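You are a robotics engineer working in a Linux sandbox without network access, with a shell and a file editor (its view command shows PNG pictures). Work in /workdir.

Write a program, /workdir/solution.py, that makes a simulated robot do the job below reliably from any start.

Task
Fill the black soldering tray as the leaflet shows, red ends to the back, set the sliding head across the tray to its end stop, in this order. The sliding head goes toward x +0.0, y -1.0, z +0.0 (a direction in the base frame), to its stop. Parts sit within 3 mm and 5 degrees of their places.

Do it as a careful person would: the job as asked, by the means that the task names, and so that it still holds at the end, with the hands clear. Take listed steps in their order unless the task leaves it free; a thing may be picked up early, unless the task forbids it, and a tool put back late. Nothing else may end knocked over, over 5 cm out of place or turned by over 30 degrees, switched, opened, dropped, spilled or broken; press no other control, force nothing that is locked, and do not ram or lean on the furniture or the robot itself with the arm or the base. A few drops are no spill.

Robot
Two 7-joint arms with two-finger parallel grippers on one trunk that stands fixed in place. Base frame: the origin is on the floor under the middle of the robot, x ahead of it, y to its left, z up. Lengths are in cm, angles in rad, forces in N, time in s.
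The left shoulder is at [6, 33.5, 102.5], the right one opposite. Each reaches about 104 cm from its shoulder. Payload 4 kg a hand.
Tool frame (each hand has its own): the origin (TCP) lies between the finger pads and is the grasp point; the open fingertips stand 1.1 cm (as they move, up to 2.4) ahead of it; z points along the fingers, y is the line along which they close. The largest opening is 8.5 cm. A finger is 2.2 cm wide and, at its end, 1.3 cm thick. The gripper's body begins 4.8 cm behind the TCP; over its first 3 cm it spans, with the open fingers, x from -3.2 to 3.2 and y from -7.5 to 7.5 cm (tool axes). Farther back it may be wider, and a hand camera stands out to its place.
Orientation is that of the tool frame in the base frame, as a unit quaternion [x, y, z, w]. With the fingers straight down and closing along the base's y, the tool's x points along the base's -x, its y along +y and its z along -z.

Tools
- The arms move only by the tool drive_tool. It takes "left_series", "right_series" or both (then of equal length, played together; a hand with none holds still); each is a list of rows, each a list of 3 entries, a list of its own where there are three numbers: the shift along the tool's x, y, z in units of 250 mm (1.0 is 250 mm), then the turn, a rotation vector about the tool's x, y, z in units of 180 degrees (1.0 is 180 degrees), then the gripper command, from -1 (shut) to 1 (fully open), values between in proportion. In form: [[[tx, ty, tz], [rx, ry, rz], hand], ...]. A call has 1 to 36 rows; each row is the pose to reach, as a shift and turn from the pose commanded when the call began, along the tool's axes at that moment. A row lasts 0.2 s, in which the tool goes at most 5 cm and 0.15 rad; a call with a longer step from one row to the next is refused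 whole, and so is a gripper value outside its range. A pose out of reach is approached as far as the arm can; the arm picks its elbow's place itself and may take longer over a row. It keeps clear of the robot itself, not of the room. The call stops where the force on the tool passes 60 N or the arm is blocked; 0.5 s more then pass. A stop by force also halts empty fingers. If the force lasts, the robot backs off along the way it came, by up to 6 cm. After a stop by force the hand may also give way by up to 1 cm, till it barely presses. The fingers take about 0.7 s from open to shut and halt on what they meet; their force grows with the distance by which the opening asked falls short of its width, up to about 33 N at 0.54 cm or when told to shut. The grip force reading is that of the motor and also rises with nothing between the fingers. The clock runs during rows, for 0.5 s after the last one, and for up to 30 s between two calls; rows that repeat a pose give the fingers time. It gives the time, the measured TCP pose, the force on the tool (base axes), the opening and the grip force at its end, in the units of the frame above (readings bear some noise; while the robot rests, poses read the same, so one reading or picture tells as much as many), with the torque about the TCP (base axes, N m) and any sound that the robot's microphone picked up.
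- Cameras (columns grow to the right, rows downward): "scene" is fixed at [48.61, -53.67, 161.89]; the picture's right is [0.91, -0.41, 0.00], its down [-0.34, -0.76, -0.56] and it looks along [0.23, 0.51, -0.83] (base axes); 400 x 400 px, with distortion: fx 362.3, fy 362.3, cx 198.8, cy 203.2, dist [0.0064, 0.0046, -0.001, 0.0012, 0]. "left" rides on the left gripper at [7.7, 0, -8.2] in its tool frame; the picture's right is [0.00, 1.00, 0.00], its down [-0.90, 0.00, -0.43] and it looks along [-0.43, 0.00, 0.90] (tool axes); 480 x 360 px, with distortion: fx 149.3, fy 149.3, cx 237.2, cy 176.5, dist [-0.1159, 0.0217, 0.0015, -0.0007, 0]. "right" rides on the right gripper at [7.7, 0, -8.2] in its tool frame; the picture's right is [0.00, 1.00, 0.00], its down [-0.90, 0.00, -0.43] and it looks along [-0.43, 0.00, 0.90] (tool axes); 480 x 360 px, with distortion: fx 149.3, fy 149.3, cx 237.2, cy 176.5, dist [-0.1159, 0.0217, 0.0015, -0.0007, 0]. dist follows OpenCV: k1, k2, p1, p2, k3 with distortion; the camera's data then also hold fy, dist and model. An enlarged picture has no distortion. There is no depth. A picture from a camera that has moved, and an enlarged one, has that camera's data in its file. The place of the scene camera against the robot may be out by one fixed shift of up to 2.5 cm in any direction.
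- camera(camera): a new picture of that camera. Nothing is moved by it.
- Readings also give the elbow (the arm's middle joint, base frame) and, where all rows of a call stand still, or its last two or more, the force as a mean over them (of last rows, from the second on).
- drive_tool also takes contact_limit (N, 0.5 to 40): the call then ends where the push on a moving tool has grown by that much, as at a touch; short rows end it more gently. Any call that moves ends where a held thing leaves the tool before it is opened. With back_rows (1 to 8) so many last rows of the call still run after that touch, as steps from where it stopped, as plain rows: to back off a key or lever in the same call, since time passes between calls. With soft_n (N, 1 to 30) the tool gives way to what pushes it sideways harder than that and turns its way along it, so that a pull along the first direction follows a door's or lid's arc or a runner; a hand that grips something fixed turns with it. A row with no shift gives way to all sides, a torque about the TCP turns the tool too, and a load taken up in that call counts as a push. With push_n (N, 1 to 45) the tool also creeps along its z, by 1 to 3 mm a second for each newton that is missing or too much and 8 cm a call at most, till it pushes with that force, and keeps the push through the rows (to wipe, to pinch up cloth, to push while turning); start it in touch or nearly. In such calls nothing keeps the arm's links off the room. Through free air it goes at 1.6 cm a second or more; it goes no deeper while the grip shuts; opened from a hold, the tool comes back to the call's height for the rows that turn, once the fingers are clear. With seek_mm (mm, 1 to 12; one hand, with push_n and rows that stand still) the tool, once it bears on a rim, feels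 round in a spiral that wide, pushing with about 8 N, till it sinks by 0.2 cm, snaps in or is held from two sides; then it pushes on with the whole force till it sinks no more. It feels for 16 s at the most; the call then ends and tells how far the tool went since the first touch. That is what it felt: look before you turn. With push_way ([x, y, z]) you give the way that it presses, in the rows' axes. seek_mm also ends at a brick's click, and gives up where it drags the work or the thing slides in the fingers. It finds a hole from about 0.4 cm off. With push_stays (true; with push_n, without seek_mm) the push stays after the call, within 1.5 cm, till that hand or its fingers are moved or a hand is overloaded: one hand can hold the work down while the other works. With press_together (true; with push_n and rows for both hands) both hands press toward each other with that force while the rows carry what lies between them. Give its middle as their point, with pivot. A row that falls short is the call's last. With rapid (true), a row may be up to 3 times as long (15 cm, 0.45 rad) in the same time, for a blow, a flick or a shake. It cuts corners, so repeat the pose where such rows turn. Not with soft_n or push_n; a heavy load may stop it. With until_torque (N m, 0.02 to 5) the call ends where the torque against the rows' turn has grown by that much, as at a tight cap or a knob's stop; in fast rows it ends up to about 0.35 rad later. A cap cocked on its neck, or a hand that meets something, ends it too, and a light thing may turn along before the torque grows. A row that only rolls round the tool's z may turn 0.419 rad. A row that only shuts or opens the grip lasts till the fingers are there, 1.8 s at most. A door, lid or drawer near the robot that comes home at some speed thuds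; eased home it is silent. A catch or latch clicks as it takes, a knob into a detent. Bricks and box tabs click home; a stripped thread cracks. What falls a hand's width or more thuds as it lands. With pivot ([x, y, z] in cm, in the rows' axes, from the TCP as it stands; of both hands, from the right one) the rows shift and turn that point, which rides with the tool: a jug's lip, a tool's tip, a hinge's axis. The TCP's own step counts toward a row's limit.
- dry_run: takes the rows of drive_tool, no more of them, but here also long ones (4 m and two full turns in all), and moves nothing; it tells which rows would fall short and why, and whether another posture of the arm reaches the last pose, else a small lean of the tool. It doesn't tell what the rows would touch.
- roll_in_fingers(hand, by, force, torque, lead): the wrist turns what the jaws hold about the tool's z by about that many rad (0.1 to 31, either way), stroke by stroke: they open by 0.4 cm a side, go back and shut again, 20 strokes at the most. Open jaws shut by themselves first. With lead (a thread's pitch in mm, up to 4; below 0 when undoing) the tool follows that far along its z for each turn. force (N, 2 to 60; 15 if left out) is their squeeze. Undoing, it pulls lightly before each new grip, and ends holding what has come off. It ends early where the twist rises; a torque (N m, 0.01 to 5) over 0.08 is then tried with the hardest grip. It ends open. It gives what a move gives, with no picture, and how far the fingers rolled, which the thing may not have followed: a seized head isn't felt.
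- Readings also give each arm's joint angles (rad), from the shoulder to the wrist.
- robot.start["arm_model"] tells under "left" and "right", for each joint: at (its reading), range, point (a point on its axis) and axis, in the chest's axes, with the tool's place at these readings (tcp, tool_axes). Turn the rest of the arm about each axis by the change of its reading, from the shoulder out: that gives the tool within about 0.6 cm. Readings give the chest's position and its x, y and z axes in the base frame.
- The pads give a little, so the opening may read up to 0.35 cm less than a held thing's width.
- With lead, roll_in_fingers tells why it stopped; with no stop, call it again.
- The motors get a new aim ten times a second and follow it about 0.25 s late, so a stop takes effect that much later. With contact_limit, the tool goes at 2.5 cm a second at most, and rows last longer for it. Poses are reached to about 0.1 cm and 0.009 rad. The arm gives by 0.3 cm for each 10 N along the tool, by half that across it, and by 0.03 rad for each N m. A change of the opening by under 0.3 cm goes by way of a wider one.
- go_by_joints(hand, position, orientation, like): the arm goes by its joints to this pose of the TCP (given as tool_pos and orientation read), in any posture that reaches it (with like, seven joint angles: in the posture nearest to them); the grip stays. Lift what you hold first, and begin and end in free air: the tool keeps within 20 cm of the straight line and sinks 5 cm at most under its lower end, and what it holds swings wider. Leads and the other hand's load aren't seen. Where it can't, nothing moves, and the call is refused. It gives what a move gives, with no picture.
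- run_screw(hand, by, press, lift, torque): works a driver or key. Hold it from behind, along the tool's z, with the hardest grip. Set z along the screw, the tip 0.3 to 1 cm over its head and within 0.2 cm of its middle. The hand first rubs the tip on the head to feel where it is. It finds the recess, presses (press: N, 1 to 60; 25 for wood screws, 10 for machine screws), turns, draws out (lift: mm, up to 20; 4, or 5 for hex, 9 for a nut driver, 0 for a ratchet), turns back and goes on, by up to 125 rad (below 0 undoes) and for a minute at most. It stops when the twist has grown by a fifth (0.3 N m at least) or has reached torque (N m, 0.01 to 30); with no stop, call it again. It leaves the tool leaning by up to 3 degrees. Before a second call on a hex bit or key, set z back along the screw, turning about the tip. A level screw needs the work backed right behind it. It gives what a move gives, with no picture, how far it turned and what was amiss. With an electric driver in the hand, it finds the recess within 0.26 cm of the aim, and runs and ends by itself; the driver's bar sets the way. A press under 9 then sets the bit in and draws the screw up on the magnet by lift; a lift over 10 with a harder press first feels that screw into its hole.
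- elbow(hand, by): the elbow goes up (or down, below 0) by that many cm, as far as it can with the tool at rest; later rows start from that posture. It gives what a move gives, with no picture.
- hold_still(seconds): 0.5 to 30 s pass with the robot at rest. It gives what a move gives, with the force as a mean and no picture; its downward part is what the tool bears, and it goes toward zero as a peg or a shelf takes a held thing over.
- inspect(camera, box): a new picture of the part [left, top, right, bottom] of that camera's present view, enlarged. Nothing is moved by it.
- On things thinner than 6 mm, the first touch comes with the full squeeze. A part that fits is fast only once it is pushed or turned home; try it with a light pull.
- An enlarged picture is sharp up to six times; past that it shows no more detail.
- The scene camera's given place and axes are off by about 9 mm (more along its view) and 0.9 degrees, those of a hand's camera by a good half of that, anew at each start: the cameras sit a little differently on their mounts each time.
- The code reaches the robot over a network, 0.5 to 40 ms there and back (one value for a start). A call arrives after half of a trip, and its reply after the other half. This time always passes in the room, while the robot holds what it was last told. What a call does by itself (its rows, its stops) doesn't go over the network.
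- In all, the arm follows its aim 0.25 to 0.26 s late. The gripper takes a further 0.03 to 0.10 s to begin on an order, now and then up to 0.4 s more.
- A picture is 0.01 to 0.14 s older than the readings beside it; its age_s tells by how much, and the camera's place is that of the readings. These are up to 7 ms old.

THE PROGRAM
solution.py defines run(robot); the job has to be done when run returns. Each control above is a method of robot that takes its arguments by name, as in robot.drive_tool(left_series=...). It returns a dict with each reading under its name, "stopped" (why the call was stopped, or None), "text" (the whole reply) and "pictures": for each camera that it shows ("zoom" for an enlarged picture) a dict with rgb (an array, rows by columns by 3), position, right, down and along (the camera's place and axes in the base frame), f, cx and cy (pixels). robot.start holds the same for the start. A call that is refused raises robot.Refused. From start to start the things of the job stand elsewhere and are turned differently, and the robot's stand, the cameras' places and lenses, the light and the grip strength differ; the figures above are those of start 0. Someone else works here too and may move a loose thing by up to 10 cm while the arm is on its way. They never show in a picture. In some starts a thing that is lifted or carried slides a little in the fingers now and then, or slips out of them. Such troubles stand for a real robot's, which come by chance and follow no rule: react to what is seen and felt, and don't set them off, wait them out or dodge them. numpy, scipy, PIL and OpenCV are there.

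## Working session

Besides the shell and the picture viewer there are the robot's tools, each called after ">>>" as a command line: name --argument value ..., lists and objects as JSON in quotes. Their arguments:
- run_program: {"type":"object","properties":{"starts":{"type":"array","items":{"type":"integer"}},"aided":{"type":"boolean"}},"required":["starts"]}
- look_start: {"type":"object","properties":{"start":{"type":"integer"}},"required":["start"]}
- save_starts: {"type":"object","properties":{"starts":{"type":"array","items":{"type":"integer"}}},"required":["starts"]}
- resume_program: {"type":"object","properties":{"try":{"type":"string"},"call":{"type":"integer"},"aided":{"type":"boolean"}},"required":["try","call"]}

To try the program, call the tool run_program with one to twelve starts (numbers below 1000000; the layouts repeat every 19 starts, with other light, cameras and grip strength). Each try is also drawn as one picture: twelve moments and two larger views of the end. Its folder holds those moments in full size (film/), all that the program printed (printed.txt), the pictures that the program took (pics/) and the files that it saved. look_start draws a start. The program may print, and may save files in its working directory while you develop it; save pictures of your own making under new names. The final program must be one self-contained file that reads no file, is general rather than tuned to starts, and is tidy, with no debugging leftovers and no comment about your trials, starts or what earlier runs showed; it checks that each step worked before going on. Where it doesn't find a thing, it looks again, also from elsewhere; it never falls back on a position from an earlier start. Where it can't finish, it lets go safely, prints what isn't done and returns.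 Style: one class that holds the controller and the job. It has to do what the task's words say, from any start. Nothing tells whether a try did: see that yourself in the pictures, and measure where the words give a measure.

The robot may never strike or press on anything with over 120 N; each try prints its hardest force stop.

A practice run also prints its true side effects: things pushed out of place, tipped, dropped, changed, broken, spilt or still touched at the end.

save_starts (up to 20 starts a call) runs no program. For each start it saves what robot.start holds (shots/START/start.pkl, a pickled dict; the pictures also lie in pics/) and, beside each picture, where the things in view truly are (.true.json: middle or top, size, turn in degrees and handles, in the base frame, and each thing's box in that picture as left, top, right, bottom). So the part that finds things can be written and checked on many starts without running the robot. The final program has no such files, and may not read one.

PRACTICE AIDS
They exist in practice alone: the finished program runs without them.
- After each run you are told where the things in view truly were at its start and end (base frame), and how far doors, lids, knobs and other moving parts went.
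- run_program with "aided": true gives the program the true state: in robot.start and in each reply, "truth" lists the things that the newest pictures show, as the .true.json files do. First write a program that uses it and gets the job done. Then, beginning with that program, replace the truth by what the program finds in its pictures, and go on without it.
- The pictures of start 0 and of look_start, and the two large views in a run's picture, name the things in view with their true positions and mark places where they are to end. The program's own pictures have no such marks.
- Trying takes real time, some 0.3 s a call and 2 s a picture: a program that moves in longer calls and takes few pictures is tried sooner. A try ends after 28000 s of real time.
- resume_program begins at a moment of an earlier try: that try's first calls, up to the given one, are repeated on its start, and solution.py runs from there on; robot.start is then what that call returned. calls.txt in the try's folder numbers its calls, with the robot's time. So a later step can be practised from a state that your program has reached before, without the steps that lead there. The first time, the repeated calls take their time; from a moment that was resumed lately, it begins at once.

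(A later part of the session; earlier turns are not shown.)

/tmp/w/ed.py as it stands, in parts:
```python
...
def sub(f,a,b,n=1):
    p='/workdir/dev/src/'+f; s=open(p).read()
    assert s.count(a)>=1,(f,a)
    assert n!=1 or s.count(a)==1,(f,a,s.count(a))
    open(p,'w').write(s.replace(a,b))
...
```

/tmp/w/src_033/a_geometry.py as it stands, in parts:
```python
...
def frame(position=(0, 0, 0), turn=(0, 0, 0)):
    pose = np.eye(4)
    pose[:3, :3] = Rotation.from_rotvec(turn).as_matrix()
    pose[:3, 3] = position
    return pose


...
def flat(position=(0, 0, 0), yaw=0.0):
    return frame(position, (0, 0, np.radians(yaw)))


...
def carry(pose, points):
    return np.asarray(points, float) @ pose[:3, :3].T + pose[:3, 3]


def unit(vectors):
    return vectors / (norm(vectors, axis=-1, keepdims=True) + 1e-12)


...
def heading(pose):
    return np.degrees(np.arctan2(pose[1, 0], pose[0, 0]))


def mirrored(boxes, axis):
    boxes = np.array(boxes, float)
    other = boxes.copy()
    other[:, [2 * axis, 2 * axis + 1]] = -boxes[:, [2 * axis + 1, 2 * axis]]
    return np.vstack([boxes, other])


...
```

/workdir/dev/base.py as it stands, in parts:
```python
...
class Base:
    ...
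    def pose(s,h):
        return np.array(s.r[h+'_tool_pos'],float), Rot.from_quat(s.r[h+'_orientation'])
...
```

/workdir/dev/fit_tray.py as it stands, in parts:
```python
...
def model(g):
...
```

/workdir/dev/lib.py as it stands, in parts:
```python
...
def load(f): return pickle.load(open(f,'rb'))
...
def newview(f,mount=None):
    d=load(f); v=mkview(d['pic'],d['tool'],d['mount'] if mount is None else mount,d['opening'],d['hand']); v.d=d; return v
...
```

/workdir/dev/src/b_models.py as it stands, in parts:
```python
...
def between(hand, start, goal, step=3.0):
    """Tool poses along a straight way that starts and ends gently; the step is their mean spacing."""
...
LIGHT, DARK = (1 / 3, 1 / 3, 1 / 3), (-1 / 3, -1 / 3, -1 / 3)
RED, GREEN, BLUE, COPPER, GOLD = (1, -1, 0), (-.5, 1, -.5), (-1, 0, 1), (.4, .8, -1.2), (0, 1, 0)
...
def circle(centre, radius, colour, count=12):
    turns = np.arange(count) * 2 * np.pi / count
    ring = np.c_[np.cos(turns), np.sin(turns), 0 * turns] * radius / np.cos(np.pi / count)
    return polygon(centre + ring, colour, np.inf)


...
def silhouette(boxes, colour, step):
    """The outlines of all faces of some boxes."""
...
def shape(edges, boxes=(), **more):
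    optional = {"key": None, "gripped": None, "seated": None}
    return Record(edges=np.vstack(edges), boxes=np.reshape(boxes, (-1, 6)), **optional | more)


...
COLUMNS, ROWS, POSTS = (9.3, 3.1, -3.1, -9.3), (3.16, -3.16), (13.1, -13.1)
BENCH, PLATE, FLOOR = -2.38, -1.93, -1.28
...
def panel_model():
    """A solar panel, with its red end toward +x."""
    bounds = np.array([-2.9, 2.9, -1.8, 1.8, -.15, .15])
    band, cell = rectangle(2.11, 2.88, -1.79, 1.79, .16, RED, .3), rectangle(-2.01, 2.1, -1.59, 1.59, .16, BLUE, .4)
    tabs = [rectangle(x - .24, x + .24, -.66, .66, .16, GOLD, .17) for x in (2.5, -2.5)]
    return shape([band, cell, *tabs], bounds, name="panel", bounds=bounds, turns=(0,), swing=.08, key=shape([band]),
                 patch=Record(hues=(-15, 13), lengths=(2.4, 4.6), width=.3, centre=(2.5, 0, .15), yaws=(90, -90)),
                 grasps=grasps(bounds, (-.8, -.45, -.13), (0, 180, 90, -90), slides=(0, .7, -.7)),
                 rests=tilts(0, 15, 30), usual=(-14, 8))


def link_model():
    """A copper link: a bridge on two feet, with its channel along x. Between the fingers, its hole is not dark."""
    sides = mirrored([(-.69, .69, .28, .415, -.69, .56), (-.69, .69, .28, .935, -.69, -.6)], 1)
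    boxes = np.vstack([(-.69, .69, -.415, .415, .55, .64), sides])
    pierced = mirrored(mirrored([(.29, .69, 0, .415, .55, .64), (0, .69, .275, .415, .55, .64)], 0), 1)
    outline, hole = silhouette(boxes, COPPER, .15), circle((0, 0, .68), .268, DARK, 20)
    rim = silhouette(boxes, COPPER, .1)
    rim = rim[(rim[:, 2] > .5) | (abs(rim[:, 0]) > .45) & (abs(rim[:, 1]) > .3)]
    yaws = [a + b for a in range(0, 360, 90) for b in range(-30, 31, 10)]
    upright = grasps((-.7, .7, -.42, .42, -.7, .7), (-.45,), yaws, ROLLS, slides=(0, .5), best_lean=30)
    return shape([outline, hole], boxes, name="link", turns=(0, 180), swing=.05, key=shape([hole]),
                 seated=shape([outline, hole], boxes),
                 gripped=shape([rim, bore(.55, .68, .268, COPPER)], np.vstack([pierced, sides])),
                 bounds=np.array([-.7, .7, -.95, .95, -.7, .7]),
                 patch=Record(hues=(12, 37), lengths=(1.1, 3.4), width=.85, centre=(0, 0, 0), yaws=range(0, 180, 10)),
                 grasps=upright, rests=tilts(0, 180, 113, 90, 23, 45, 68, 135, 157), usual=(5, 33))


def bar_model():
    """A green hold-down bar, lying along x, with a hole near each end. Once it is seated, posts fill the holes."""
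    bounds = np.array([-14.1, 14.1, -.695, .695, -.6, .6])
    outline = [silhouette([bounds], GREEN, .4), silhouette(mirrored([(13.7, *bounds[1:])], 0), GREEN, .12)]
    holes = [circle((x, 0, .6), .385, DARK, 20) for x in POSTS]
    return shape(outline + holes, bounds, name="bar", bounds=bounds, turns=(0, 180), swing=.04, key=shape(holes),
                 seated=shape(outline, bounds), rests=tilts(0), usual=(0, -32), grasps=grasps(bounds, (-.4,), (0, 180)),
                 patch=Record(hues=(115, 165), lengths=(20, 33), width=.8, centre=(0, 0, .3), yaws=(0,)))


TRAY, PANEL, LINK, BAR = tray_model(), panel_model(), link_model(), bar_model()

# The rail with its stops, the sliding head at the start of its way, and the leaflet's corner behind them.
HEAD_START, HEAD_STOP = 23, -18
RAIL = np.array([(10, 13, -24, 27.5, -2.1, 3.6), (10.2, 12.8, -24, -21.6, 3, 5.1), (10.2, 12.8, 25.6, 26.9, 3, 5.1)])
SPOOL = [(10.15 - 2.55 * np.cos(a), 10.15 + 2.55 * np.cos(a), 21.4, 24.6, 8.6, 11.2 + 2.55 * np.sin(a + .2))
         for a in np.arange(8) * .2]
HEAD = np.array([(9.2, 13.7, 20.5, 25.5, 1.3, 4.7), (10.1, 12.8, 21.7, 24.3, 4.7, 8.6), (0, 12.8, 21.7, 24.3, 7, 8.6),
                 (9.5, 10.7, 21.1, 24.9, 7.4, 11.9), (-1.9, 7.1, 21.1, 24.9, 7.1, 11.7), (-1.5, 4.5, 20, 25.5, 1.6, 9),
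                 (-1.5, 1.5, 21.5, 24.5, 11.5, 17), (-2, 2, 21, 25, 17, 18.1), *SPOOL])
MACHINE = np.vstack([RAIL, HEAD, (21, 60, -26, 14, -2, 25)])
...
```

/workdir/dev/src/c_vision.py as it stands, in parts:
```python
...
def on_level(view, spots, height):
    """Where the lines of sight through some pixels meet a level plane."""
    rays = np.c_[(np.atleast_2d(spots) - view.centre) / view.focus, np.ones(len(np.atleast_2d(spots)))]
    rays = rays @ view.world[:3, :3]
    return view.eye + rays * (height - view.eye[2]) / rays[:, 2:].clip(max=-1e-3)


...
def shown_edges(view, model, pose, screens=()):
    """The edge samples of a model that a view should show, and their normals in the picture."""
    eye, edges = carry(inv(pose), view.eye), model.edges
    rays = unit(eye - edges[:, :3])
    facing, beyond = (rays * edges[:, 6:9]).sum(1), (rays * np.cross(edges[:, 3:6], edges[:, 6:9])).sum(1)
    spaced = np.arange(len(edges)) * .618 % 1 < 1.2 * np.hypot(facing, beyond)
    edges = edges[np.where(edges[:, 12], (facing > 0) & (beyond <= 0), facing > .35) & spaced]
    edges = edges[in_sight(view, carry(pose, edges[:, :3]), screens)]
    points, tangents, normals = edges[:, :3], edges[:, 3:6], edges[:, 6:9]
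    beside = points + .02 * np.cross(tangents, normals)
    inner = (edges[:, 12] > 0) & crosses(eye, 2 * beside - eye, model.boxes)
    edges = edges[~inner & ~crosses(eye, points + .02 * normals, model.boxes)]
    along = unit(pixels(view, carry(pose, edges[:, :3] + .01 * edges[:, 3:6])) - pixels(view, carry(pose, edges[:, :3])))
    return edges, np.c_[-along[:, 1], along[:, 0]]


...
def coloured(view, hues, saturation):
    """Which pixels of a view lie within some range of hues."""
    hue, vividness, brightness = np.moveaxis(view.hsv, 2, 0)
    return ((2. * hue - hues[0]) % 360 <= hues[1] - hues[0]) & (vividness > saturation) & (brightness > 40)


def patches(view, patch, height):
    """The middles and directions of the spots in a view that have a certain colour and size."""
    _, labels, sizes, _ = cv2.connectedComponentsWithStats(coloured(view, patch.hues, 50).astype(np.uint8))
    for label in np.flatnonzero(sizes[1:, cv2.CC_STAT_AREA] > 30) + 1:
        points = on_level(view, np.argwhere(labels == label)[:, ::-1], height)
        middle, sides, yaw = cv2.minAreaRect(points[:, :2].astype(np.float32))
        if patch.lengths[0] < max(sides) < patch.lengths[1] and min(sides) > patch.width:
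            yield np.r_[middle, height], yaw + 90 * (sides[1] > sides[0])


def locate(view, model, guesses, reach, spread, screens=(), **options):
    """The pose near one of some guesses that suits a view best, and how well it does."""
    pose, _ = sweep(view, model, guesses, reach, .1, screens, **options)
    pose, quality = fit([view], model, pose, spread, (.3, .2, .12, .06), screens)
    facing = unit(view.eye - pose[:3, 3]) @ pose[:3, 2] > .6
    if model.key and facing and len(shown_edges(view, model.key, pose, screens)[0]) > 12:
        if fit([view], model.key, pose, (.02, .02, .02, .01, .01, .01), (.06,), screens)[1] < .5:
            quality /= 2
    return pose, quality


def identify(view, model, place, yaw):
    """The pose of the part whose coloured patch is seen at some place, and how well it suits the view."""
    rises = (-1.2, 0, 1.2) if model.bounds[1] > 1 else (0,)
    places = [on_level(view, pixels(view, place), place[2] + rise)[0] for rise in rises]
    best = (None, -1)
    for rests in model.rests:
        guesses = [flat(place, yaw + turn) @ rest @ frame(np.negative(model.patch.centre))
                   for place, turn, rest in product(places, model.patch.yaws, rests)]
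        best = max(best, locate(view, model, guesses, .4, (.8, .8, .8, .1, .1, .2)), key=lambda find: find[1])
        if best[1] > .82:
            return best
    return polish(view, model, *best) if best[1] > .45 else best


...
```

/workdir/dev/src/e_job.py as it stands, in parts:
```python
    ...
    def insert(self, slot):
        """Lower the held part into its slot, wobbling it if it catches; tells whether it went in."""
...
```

View /tmp/w/a.png

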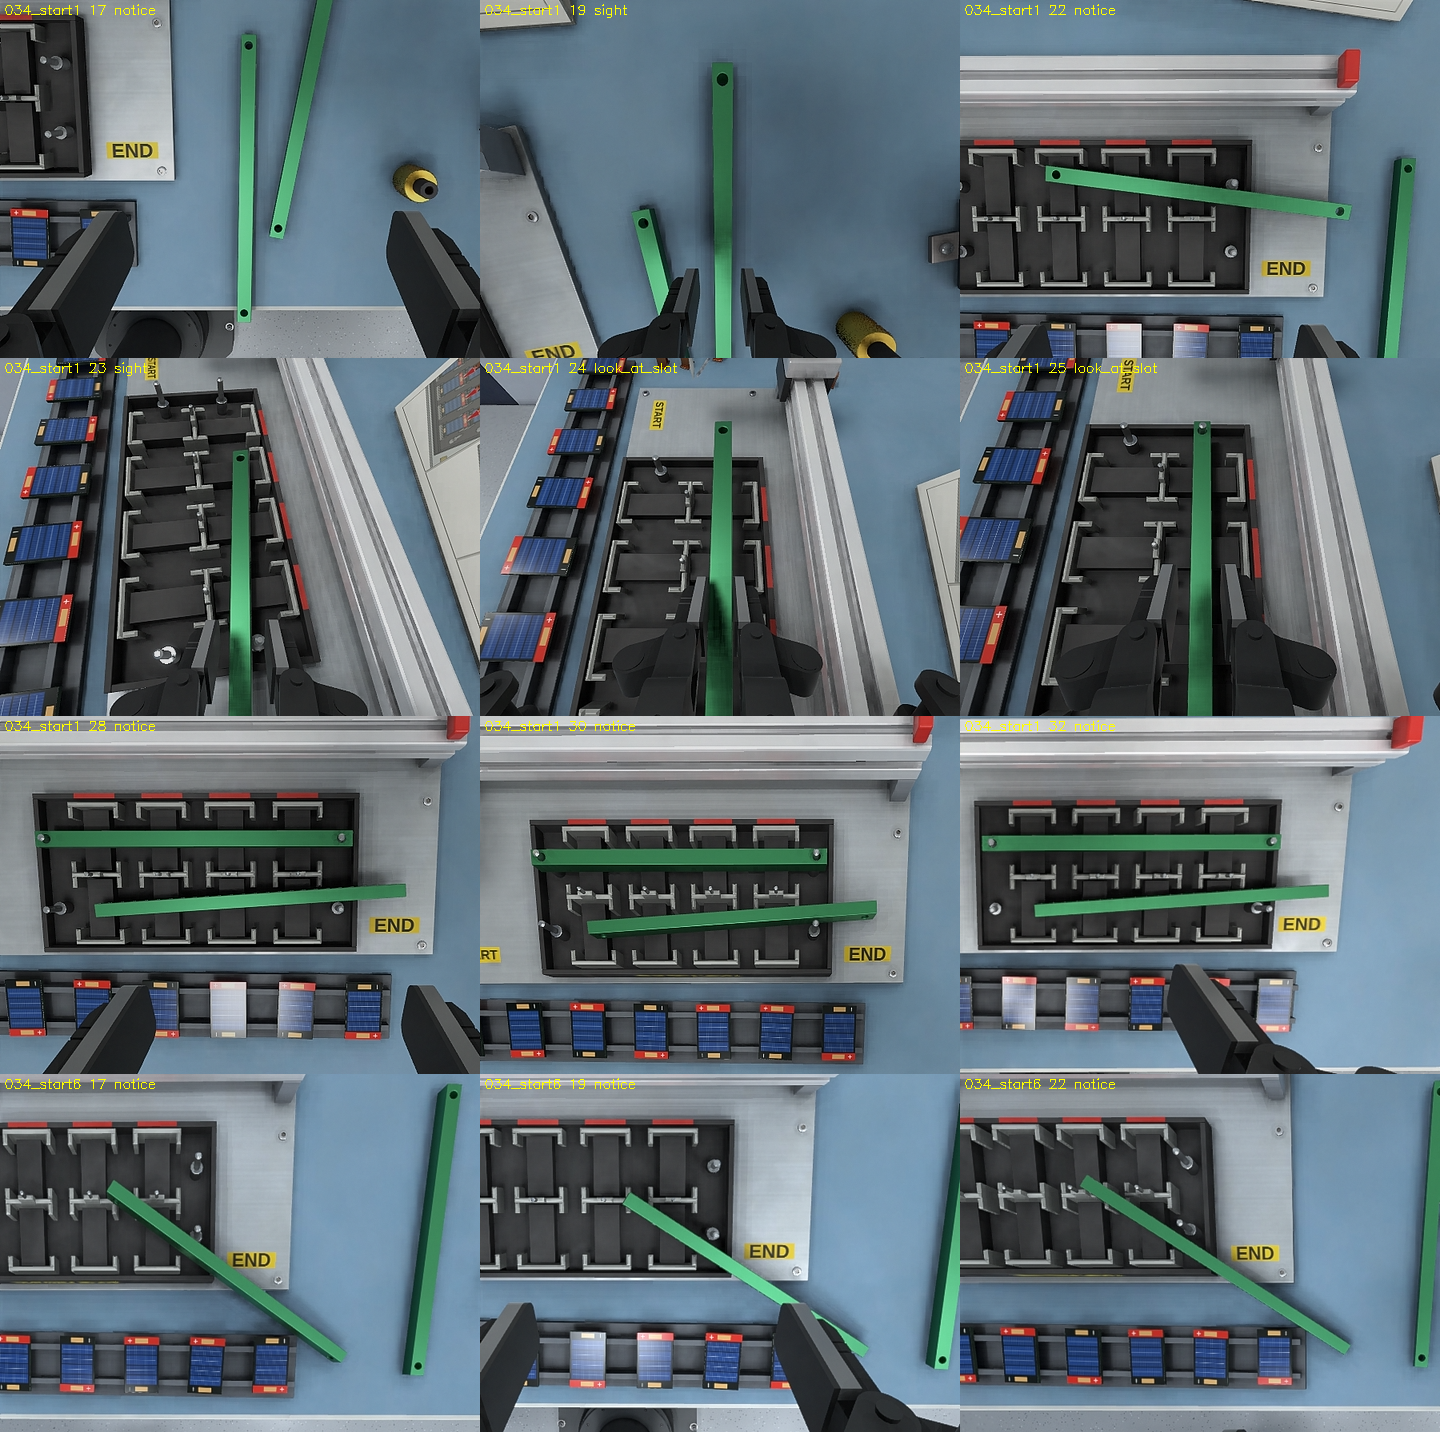

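```bash
cd /workdir; python3 - <<'E'
import sys; sys.path.insert(0,'/tmp/w')
from ed import *
# models
sub('b_models.py','''    optional = {"key": None, "gripped": None, "seated": None}''','''    optional = {"key": None, "gripped": None, "seated": None, "least_facing": .35}''')
sub('b_models.py','key=shape([band]),','key=shape([band], least_facing=.6),')
sub('b_models.py','key=shape([hole]),','key=shape([hole], least_facing=.6),')
sub('b_models.py','centre=(2.5, 0, .15), yaws=(90, -90)),','centre=(2.5, 0, .15), yaws=(90, -90), play=0),')
sub('b_models.py','yaws=range(0, 180, 10)),\n                 grasps=upright','yaws=range(0, 180, 10), play=0),\n                 grasps=upright')
between('b_models.py','def bar_model','TRAY, PANEL','''def bar_model():
    """A green hold-down bar, lying along x, with a hole near each end. Once it is seated, posts fill the holes.

    A loose bar may lie on any of its faces, so it is looked for as a square rod with plain faces.
    """
    def outline(box):
        return np.vstack([silhouette([box], GREEN, .4), silhouette(mirrored([(13.7, *box[1:])], 0), GREEN, .12)])

    bounds, rod = np.array([-14.1, 14.1, -.695, .695, -.6, .6]), np.array([-14.1, 14.1, -.66, .66, -.63, .63])
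    holes, edges = [circle((x, 0, .6), .385, DARK, 20) for x in POSTS], outline(rod)
    return shape([edges], rod, name="bar", bounds=bounds, turns=(0, 180), swing=.04, usual=(0, -32),
                 key=shape([edges[abs(edges[:, 0]) > 14.09]], rod), holes=shape(holes),
                 gripped=shape([outline(bounds), *holes], bounds, key=shape(holes)), seated=shape([outline(bounds)], bounds),
                 rests=[[frame(turn=np.radians((roll, pitch, 0))) for pitch in (0, 8, -8, 16, -16)] for roll in (0, 30, -30)],
                 grasps=grasps(bounds, (-.4, -.05), (0, 180), slides=(0, 1.5, -1.5)),
                 patch=Record(hues=(115, 165), lengths=(20, 33), width=.8, centre=(0, 0, 0), yaws=(0,), play=4))


''')
# vision
sub('c_vision.py','facing > .35) & spaced','facing > model.least_facing) & spaced')
sub('c_vision.py','''    facing = unit(view.eye - pose[:3, 3]) @ pose[:3, 2] > .6
    if model.key and facing and len(''','''    if model.key and len(''')
between('c_vision.py','def patches(','def locate(','''def densest(values, span):
    """Which of some values lie in the stretch of a given length that holds most of them."""
    ordered = np.sort(values)
    low = ordered[(np.searchsorted(ordered, ordered + span) - np.arange(len(ordered))).argmax()]
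    return (values >= low) & (values <= low + span)


def stripes(points, length):
    """Split some points on a level into straight stripes, which may touch or cross."""
    for _ in range(3):
        if len(points) > 200:
            turned = (carry(flat(yaw=yaw), points) for yaw in range(180))
            along, across, _ = max(turned, key=lambda turned: densest(turned[:, 1], 1.3).sum()).T
            inside = abs(across - np.median(across[densest(across, 1.3)])) < 1
            inside[inside] = densest(along[inside], length)
            yield points[inside]
            points = points[~inside]


def patches(view, patch, height):
    """The middles and directions of the spots in a view that have a certain colour and size."""
    _, labels, sizes, _ = cv2.connectedComponentsWithStats(coloured(view, patch.hues, 50).astype(np.uint8))
    spots = [on_level(view, np.argwhere(labels == label)[:, ::-1], height)
             for label in np.flatnonzero(sizes[1:, cv2.CC_STAT_AREA] > 30) + 1]
    for points in stripes(np.vstack(spots), patch.lengths[1] - 1) if patch.play and spots else spots:
        middle, sides, yaw = cv2.minAreaRect(points[:, :2].astype(np.float32))
        if patch.lengths[0] < max(sides) < patch.lengths[1] and min(sides) > patch.width:
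            yield np.r_[middle, height], yaw + 90 * (sides[1] > sides[0])


''')
sub('c_vision.py','''    best = (None, -1)
    for rests in model.rests:
        guesses = [flat(place, yaw + turn) @ rest @ frame(np.negative(model.patch.centre))
                   for place, turn, rest in product(places, model.patch.yaws, rests)]
''','''    slides = np.arange(-model.patch.play, model.patch.play + .1, .8)
    best = (None, -1)
    for rests in model.rests:
        guesses = [flat(place, yaw + turn) @ rest @ frame(np.subtract((slide, 0, 0), model.patch.centre))
                   for place, turn, rest, slide in product(places, model.patch.yaws, rests, slides)]
''')
E
cat > /tmp/w/b1.py <<'E'
exec(open('/workdir/dev/lib.py').read())
def up(pose): return max((pose @ frame(turn=(k * np.pi / 2, 0, 0)) for k in range(4)), key=lambda pose: pose[2, 2])
def holes(v,pose): return locate(v,BAR.holes,[up(pose)],.4,(.2,.2,.05,.01,.01,.01))[1]
def one(f):
    d=load(f)
    if d['who']!='notice' or d['pic']['f']>700: return
    v=newview(f); v.screens.append((d['tray'],MACHINE)); H=d['tray'][2,3]+BENCH+1.3
    T=[t for t in d['truth'] or [] if 'bar' in t['name']]
    t0=time.process_time(); ps=list(patches(v,BAR.patch,H)); t0=time.process_time()-t0
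    out=[]
    for place,yw in ps:
        if norm(place-d['point'])>5: continue
        t1=time.process_time(); P,q=identify(v,BAR,place,yw); t1=time.process_time()-t1
        s=f"{f[14:]} n={len(ps)} q={q:.2f} holes={holes(v,P):.2f} tilt {np.degrees(np.arccos(up(P)[2,2])):.0f} t={t0:.1f},{t1:.1f}"
        if T:
            t=min(T,key=lambda t:norm(np.array(t['centre'])-P[:3,3])); s+=f" true tilt {t['tilt']} err {(P[:3,3]-t['centre']).round(1)} yaw {(heading(P)-t['yaw']+90)%180-90:.1f}"
        else: s+=f" {P[:3,3].round(1)}"
        out.append(s)
    return '\n'.join(out)
from multiprocessing import Pool
fs=eval(sys.argv[1])
for o in Pool(2).imap(one,fs):
    if o: print(o,flush=True)
E
OMP_NUM_THREADS=1 python3 /tmp/w/b1.py "sorted(glob.glob('/workdir/runs/034_start0/v0[0-6]*.pkl')+glob.glob('/workdir/runs/034_start[136]/v0[0-3]*.pkl'))"
```

```text
034_start0/v013.pkl n=2 q=1.00 holes=0.80 tilt 2 t=0.4,1.4 true tilt 0 err [-0.1  0.1 -0.2] yaw -0.4
034_start0/v014.pkl n=2 q=1.00 holes=0.85 tilt 2 t=0.3,1.3 true tilt 0 err [-0.  -0.  -0.1] yaw 0.4
034_start0/v017.pkl n=2 q=0.98 holes=0.78 tilt 4 t=0.3,1.4 true tilt 0 err [ 0.2  0.2 -0.3] yaw -0.2
034_start0/v020.pkl n=2 q=1.00 holes=1.00 tilt 11 t=0.4,1.3 true tilt 18 err [ 0.1 -1.5 -3.7] yaw -2.4
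034_start0/v023.pkl n=2 q=0.94 holes=0.45 tilt 8 t=0.5,1.5 true tilt 172 err [ 0.2 -0.1 -0.8] yaw 0.2
034_start0/v026.pkl n=1 q=0.95 holes=0.70 tilt 2 t=0.1,1.4 true tilt 180 err [ 0.1  0.2 -0.2] yaw 0.0
034_start0/v029.pkl n=1 q=0.95 holes=0.35 tilt 23 t=0.2,1.4 true tilt 124 err [0.3 0.1 0.2] yaw -0.4
034_start0/v031.pkl n=1 q=0.89 holes=0.41 tilt 20 t=0.2,1.4 true tilt 124 err [ 0.1 -0.2  0.1] yaw 0.7
034_start0/v033.pkl n=1 q=0.93 holes=0.55 tilt 7 t=0.2,1.5 true tilt 124 err [ 0.1  0.1 -0.4] yaw 0.2
034_start0/v034.pkl n=1 q=1.00 holes=0.42 tilt 5 t=0.3,1.6 true tilt 0 err [ 0.   0.1 -0.4] yaw 0.4
034_start0/v036.pkl n=1 q=0.91 holes=0.85 tilt 6 t=0.2,1.6 true tilt 124 err [ 0.3  0.1 -0.1] yaw -0.5
034_start0/v039.pkl n=1 q=0.97 holes=0.80 tilt 7 t=0.2,1.4 true tilt 0 err [-0.1 -0.1 -0.5] yaw 0.7
034_start0/v049.pkl n=1 q=0.96 holes=0.78 tilt 2 t=0.2,1.4 true tilt 0 err [-0.1 -0.1 -0.2] yaw 0.3
034_start0/v052.pkl n=1 q=0.97 holes=0.78 tilt 2 t=0.3,1.7 true tilt 0 err [ 0.  -0.2  0. ] yaw 0.3
034_start0/v053.pkl n=3 q=0.94 holes=0.65 tilt 6 t=0.3,1.7 true tilt 124 err [ 0.1 -0.2 -0.1] yaw 0.1
034_start0/v055.pkl n=1 q=0.96 holes=0.77 tilt 0 t=0.3,1.6 true tilt 0 err [ 0.2 -0.2 -0.2] yaw 0.4
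034_start0/v056.pkl n=2 q=0.94 holes=0.35 tilt 25 t=0.3,1.4 true tilt 124 err [ 0.1 -0.1  0. ] yaw 0.1
034_start0/v056.pkl n=2 q=0.85 holes=0.64 tilt 38 t=0.3,3.0 true tilt 124 err [ 0.5  1.9 -0.8] yaw -0.9
034_start0/v060.pkl n=3 q=0.87 holes=0.80 tilt 6 t=0.3,1.5 true tilt 124 err [ 0.3 -0.1 -0.1] yaw -0.3
034_start0/v062.pkl n=2 q=0.96 holes=0.46 tilt 20 t=0.3,1.5 true tilt 124 err [ 0.2  0.1 -0. ] yaw 0.4
034_start1/v013.pkl n=2 q=0.99 holes=0.90 tilt 4 t=0.3,3.0 true tilt 0 err [-0.   0.2 -0.2] yaw 0.2
034_start1/v014.pkl n=2 q=0.88 holes=0.93 tilt 3 t=0.3,1.5 true tilt 0 err [-0.1  0.1 -0.2] yaw -0.1
034_start1/v017.pkl n=2 q=0.94 holes=0.53 tilt 2 t=0.3,1.5 true tilt 0 err [ 0.2 -0.1 -0.6] yaw -0.7
034_start1/v021.pkl n=1 q=1.00 holes=1.00 tilt 1 t=0.3,1.4 true tilt 0 err [ 0.  -0.2 -0.4] yaw -0.2
034_start1/v022.pkl n=1 q=1.00 holes=0.95 tilt 3 t=0.3,1.5 true tilt 173 err [-0.1 -0.1 -0.2] yaw -0.4
034_start1/v028.pkl n=2 q=0.92 holes=0.00 tilt 2 t=0.3,1.5 true tilt 90 err [ 0.1  0.1 -0.1] yaw -0.4
034_start1/v030.pkl n=3 q=0.98 holes=0.62 tilt 7 t=0.4,1.6 true tilt 90 err [ 0.2 -0.  -0.1] yaw -0.4
034_start1/v030.pkl n=3 q=0.26 holes=0.18 tilt 38 t=0.4,4.3 true tilt 90 err [ 4.1 -0.4 -0.4] yaw -24.6
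034_start1/v032.pkl n=2 q=0.86 holes=0.00 tilt 1 t=0.4,1.5 true tilt 90 err [-0.1  0.2 -0.4] yaw -0.2
034_start1/v034.pkl n=2 q=0.97 holes=0.42 tilt 7 t=0.5,1.4 true tilt 90 err [-0.   0.1 -0.2] yaw -0.0
034_start3/v014.pkl n=2 q=1.00 holes=0.82 tilt 2 t=0.3,1.4 true tilt 0 err [-0.2 -0.1 -0.3] yaw -0.0
034_start3/v015.pkl n=2 q=1.00 holes=0.82 tilt 4 t=0.3,1.4 true tilt 0 err [-0.2 -0.1 -0.2] yaw -0.4
034_start3/v018.pkl n=2 q=1.00 holes=0.92 tilt 1 t=0.3,1.4 true tilt 0 err [-0.1  0.1 -0.3] yaw -0.4
034_start3/v019.pkl n=1 q=0.99 holes=1.00 tilt 3 t=0.2,1.5 true tilt 0 err [-0.   0.2 -0.2] yaw -0.4
034_start3/v022.pkl n=1 q=0.90 holes=0.00 tilt 9 t=0.1,2.8 true tilt 90 err [-0.5  1.8 -3.2] yaw -0.6
034_start3/v024.pkl n=1 q=0.83 holes=0.23 tilt 3 t=0.2,1.4 true tilt 90 err [-0.1 -0.1 -0.5] yaw -0.2
034_start3/v026.pkl n=2 q=0.99 holes=0.90 tilt 0 t=0.3,1.4 true tilt 0 err [ 0.2 -0.1 -0.2] yaw 0.1
034_start3/v027.pkl n=1 q=0.84 holes=0.45 tilt 29 t=0.1,4.2 true tilt 90 err [ 0.1 -0.2 -0. ] yaw 0.7
034_start3/v029.pkl n=1 q=0.95 holes=0.20 tilt 7 t=0.3,1.4 true tilt 90 err [ 0.1 -0.2 -0. ] yaw -0.3
034_start3/v032.pkl n=1 q=0.98 holes=0.88 tilt 1 t=0.2,1.3 true tilt 0 err [ 0.1 -0.  -0.3] yaw -0.4
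034_start3/v036.pkl n=1 q=1.00 holes=1.00 tilt 9 t=0.1,2.8 true tilt 0 err [ 0.   0.  -0.4] yaw -0.3
034_start6/v013.pkl n=2 q=0.98 holes=0.88 tilt 6 t=0.3,1.3 true tilt 0 err [-0.1  0.2 -0.3] yaw -0.1
034_start6/v014.pkl n=2 q=0.91 holes=0.93 tilt 4 t=0.3,1.5 true tilt 0 err [-0.   0.1 -0.1] yaw 0.1
034_start6/v017.pkl n=2 q=0.95 holes=0.38 tilt 7 t=0.4,1.5 true tilt 85 err [ 0.1  0.2 -0. ] yaw -0.2
034_start6/v019.pkl n=2 q=0.81 holes=0.00 tilt 15 t=0.3,4.2 true tilt 85 err [ 0.1  0.1 -0.5] yaw -0.0
034_start6/v021.pkl n=1 q=1.00 holes=0.93 tilt 5 t=0.2,1.4 true tilt 0 err [-0.3  0.1 -0.3] yaw 0.0
034_start6/v022.pkl n=2 q=0.96 holes=0.33 tilt 10 t=0.3,1.4 true tilt 85 err [-0.3  0.2 -0.5] yaw -0.1
034_start6/v025.pkl n=2 q=0.74 holes=0.55 tilt 33 t=0.3,4.5 true tilt 85 err [0.2 0.2 0.2] yaw 2.2
034_start6/v036.pkl n=1 q=0.91 holes=0.00 tilt 1 t=0.2,1.5 true tilt 103 err [-0.1 -0.  -0.2] yaw 0.4
034_start6/v037.pkl n=1 q=0.86 holes=0.51 tilt 16 t=0.2,1.4 true tilt 85 err [ 0.1  0.2 -1.4] yaw -0.0
034_start6/v039.pkl n=1 q=0.92 holes=0.00 tilt 2 t=0.2,2.8 true tilt 103 err [ 0.2  0.8 -4.1] yaw 0.2
```

```bash
cd /workdir; ls; ls dev dev/src; wc -l dev/src/*; cat dev/build.sh
```

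```text
__pycache__
dev
pics
runs
shots
solution.py
start0
dev:
base.py
build.sh
core.py
edge.py
fing.py
fit_tray.py
he.py
lg.sh
lg2.sh
lg3.sh
lib.py
mont.py
mounts1.pkl
src
t_bars.py
t_chaos.py
t_full.py
t_head.py
t_ins.py
t_prec.py
t_probe.py
t_scale.py
t_survey.py
t_x.py
tail.py
util.py

dev/src:
a_geometry.py
b_models.py
c_vision.py
d_robot.py
e_job.py
z_run.py
   98 dev/src/a_geometry.py
  331 dev/src/b_models.py
  222 dev/src/c_vision.py
  275 dev/src/d_robot.py
  498 dev/src/e_job.py
    4 dev/src/z_run.py
 1428 total
#!/bin/bash
# build.sh [test file]: with a test file, appends the logging tail
cd /workdir
if [ -n "$1" ]; then cat dev/src/[a-y]_*.py dev/tail.py dev/$1 > solution.py; else cat dev/src/*.py > solution.py; fi
python3 -m py_compile solution.py && wc -l solution.py
```

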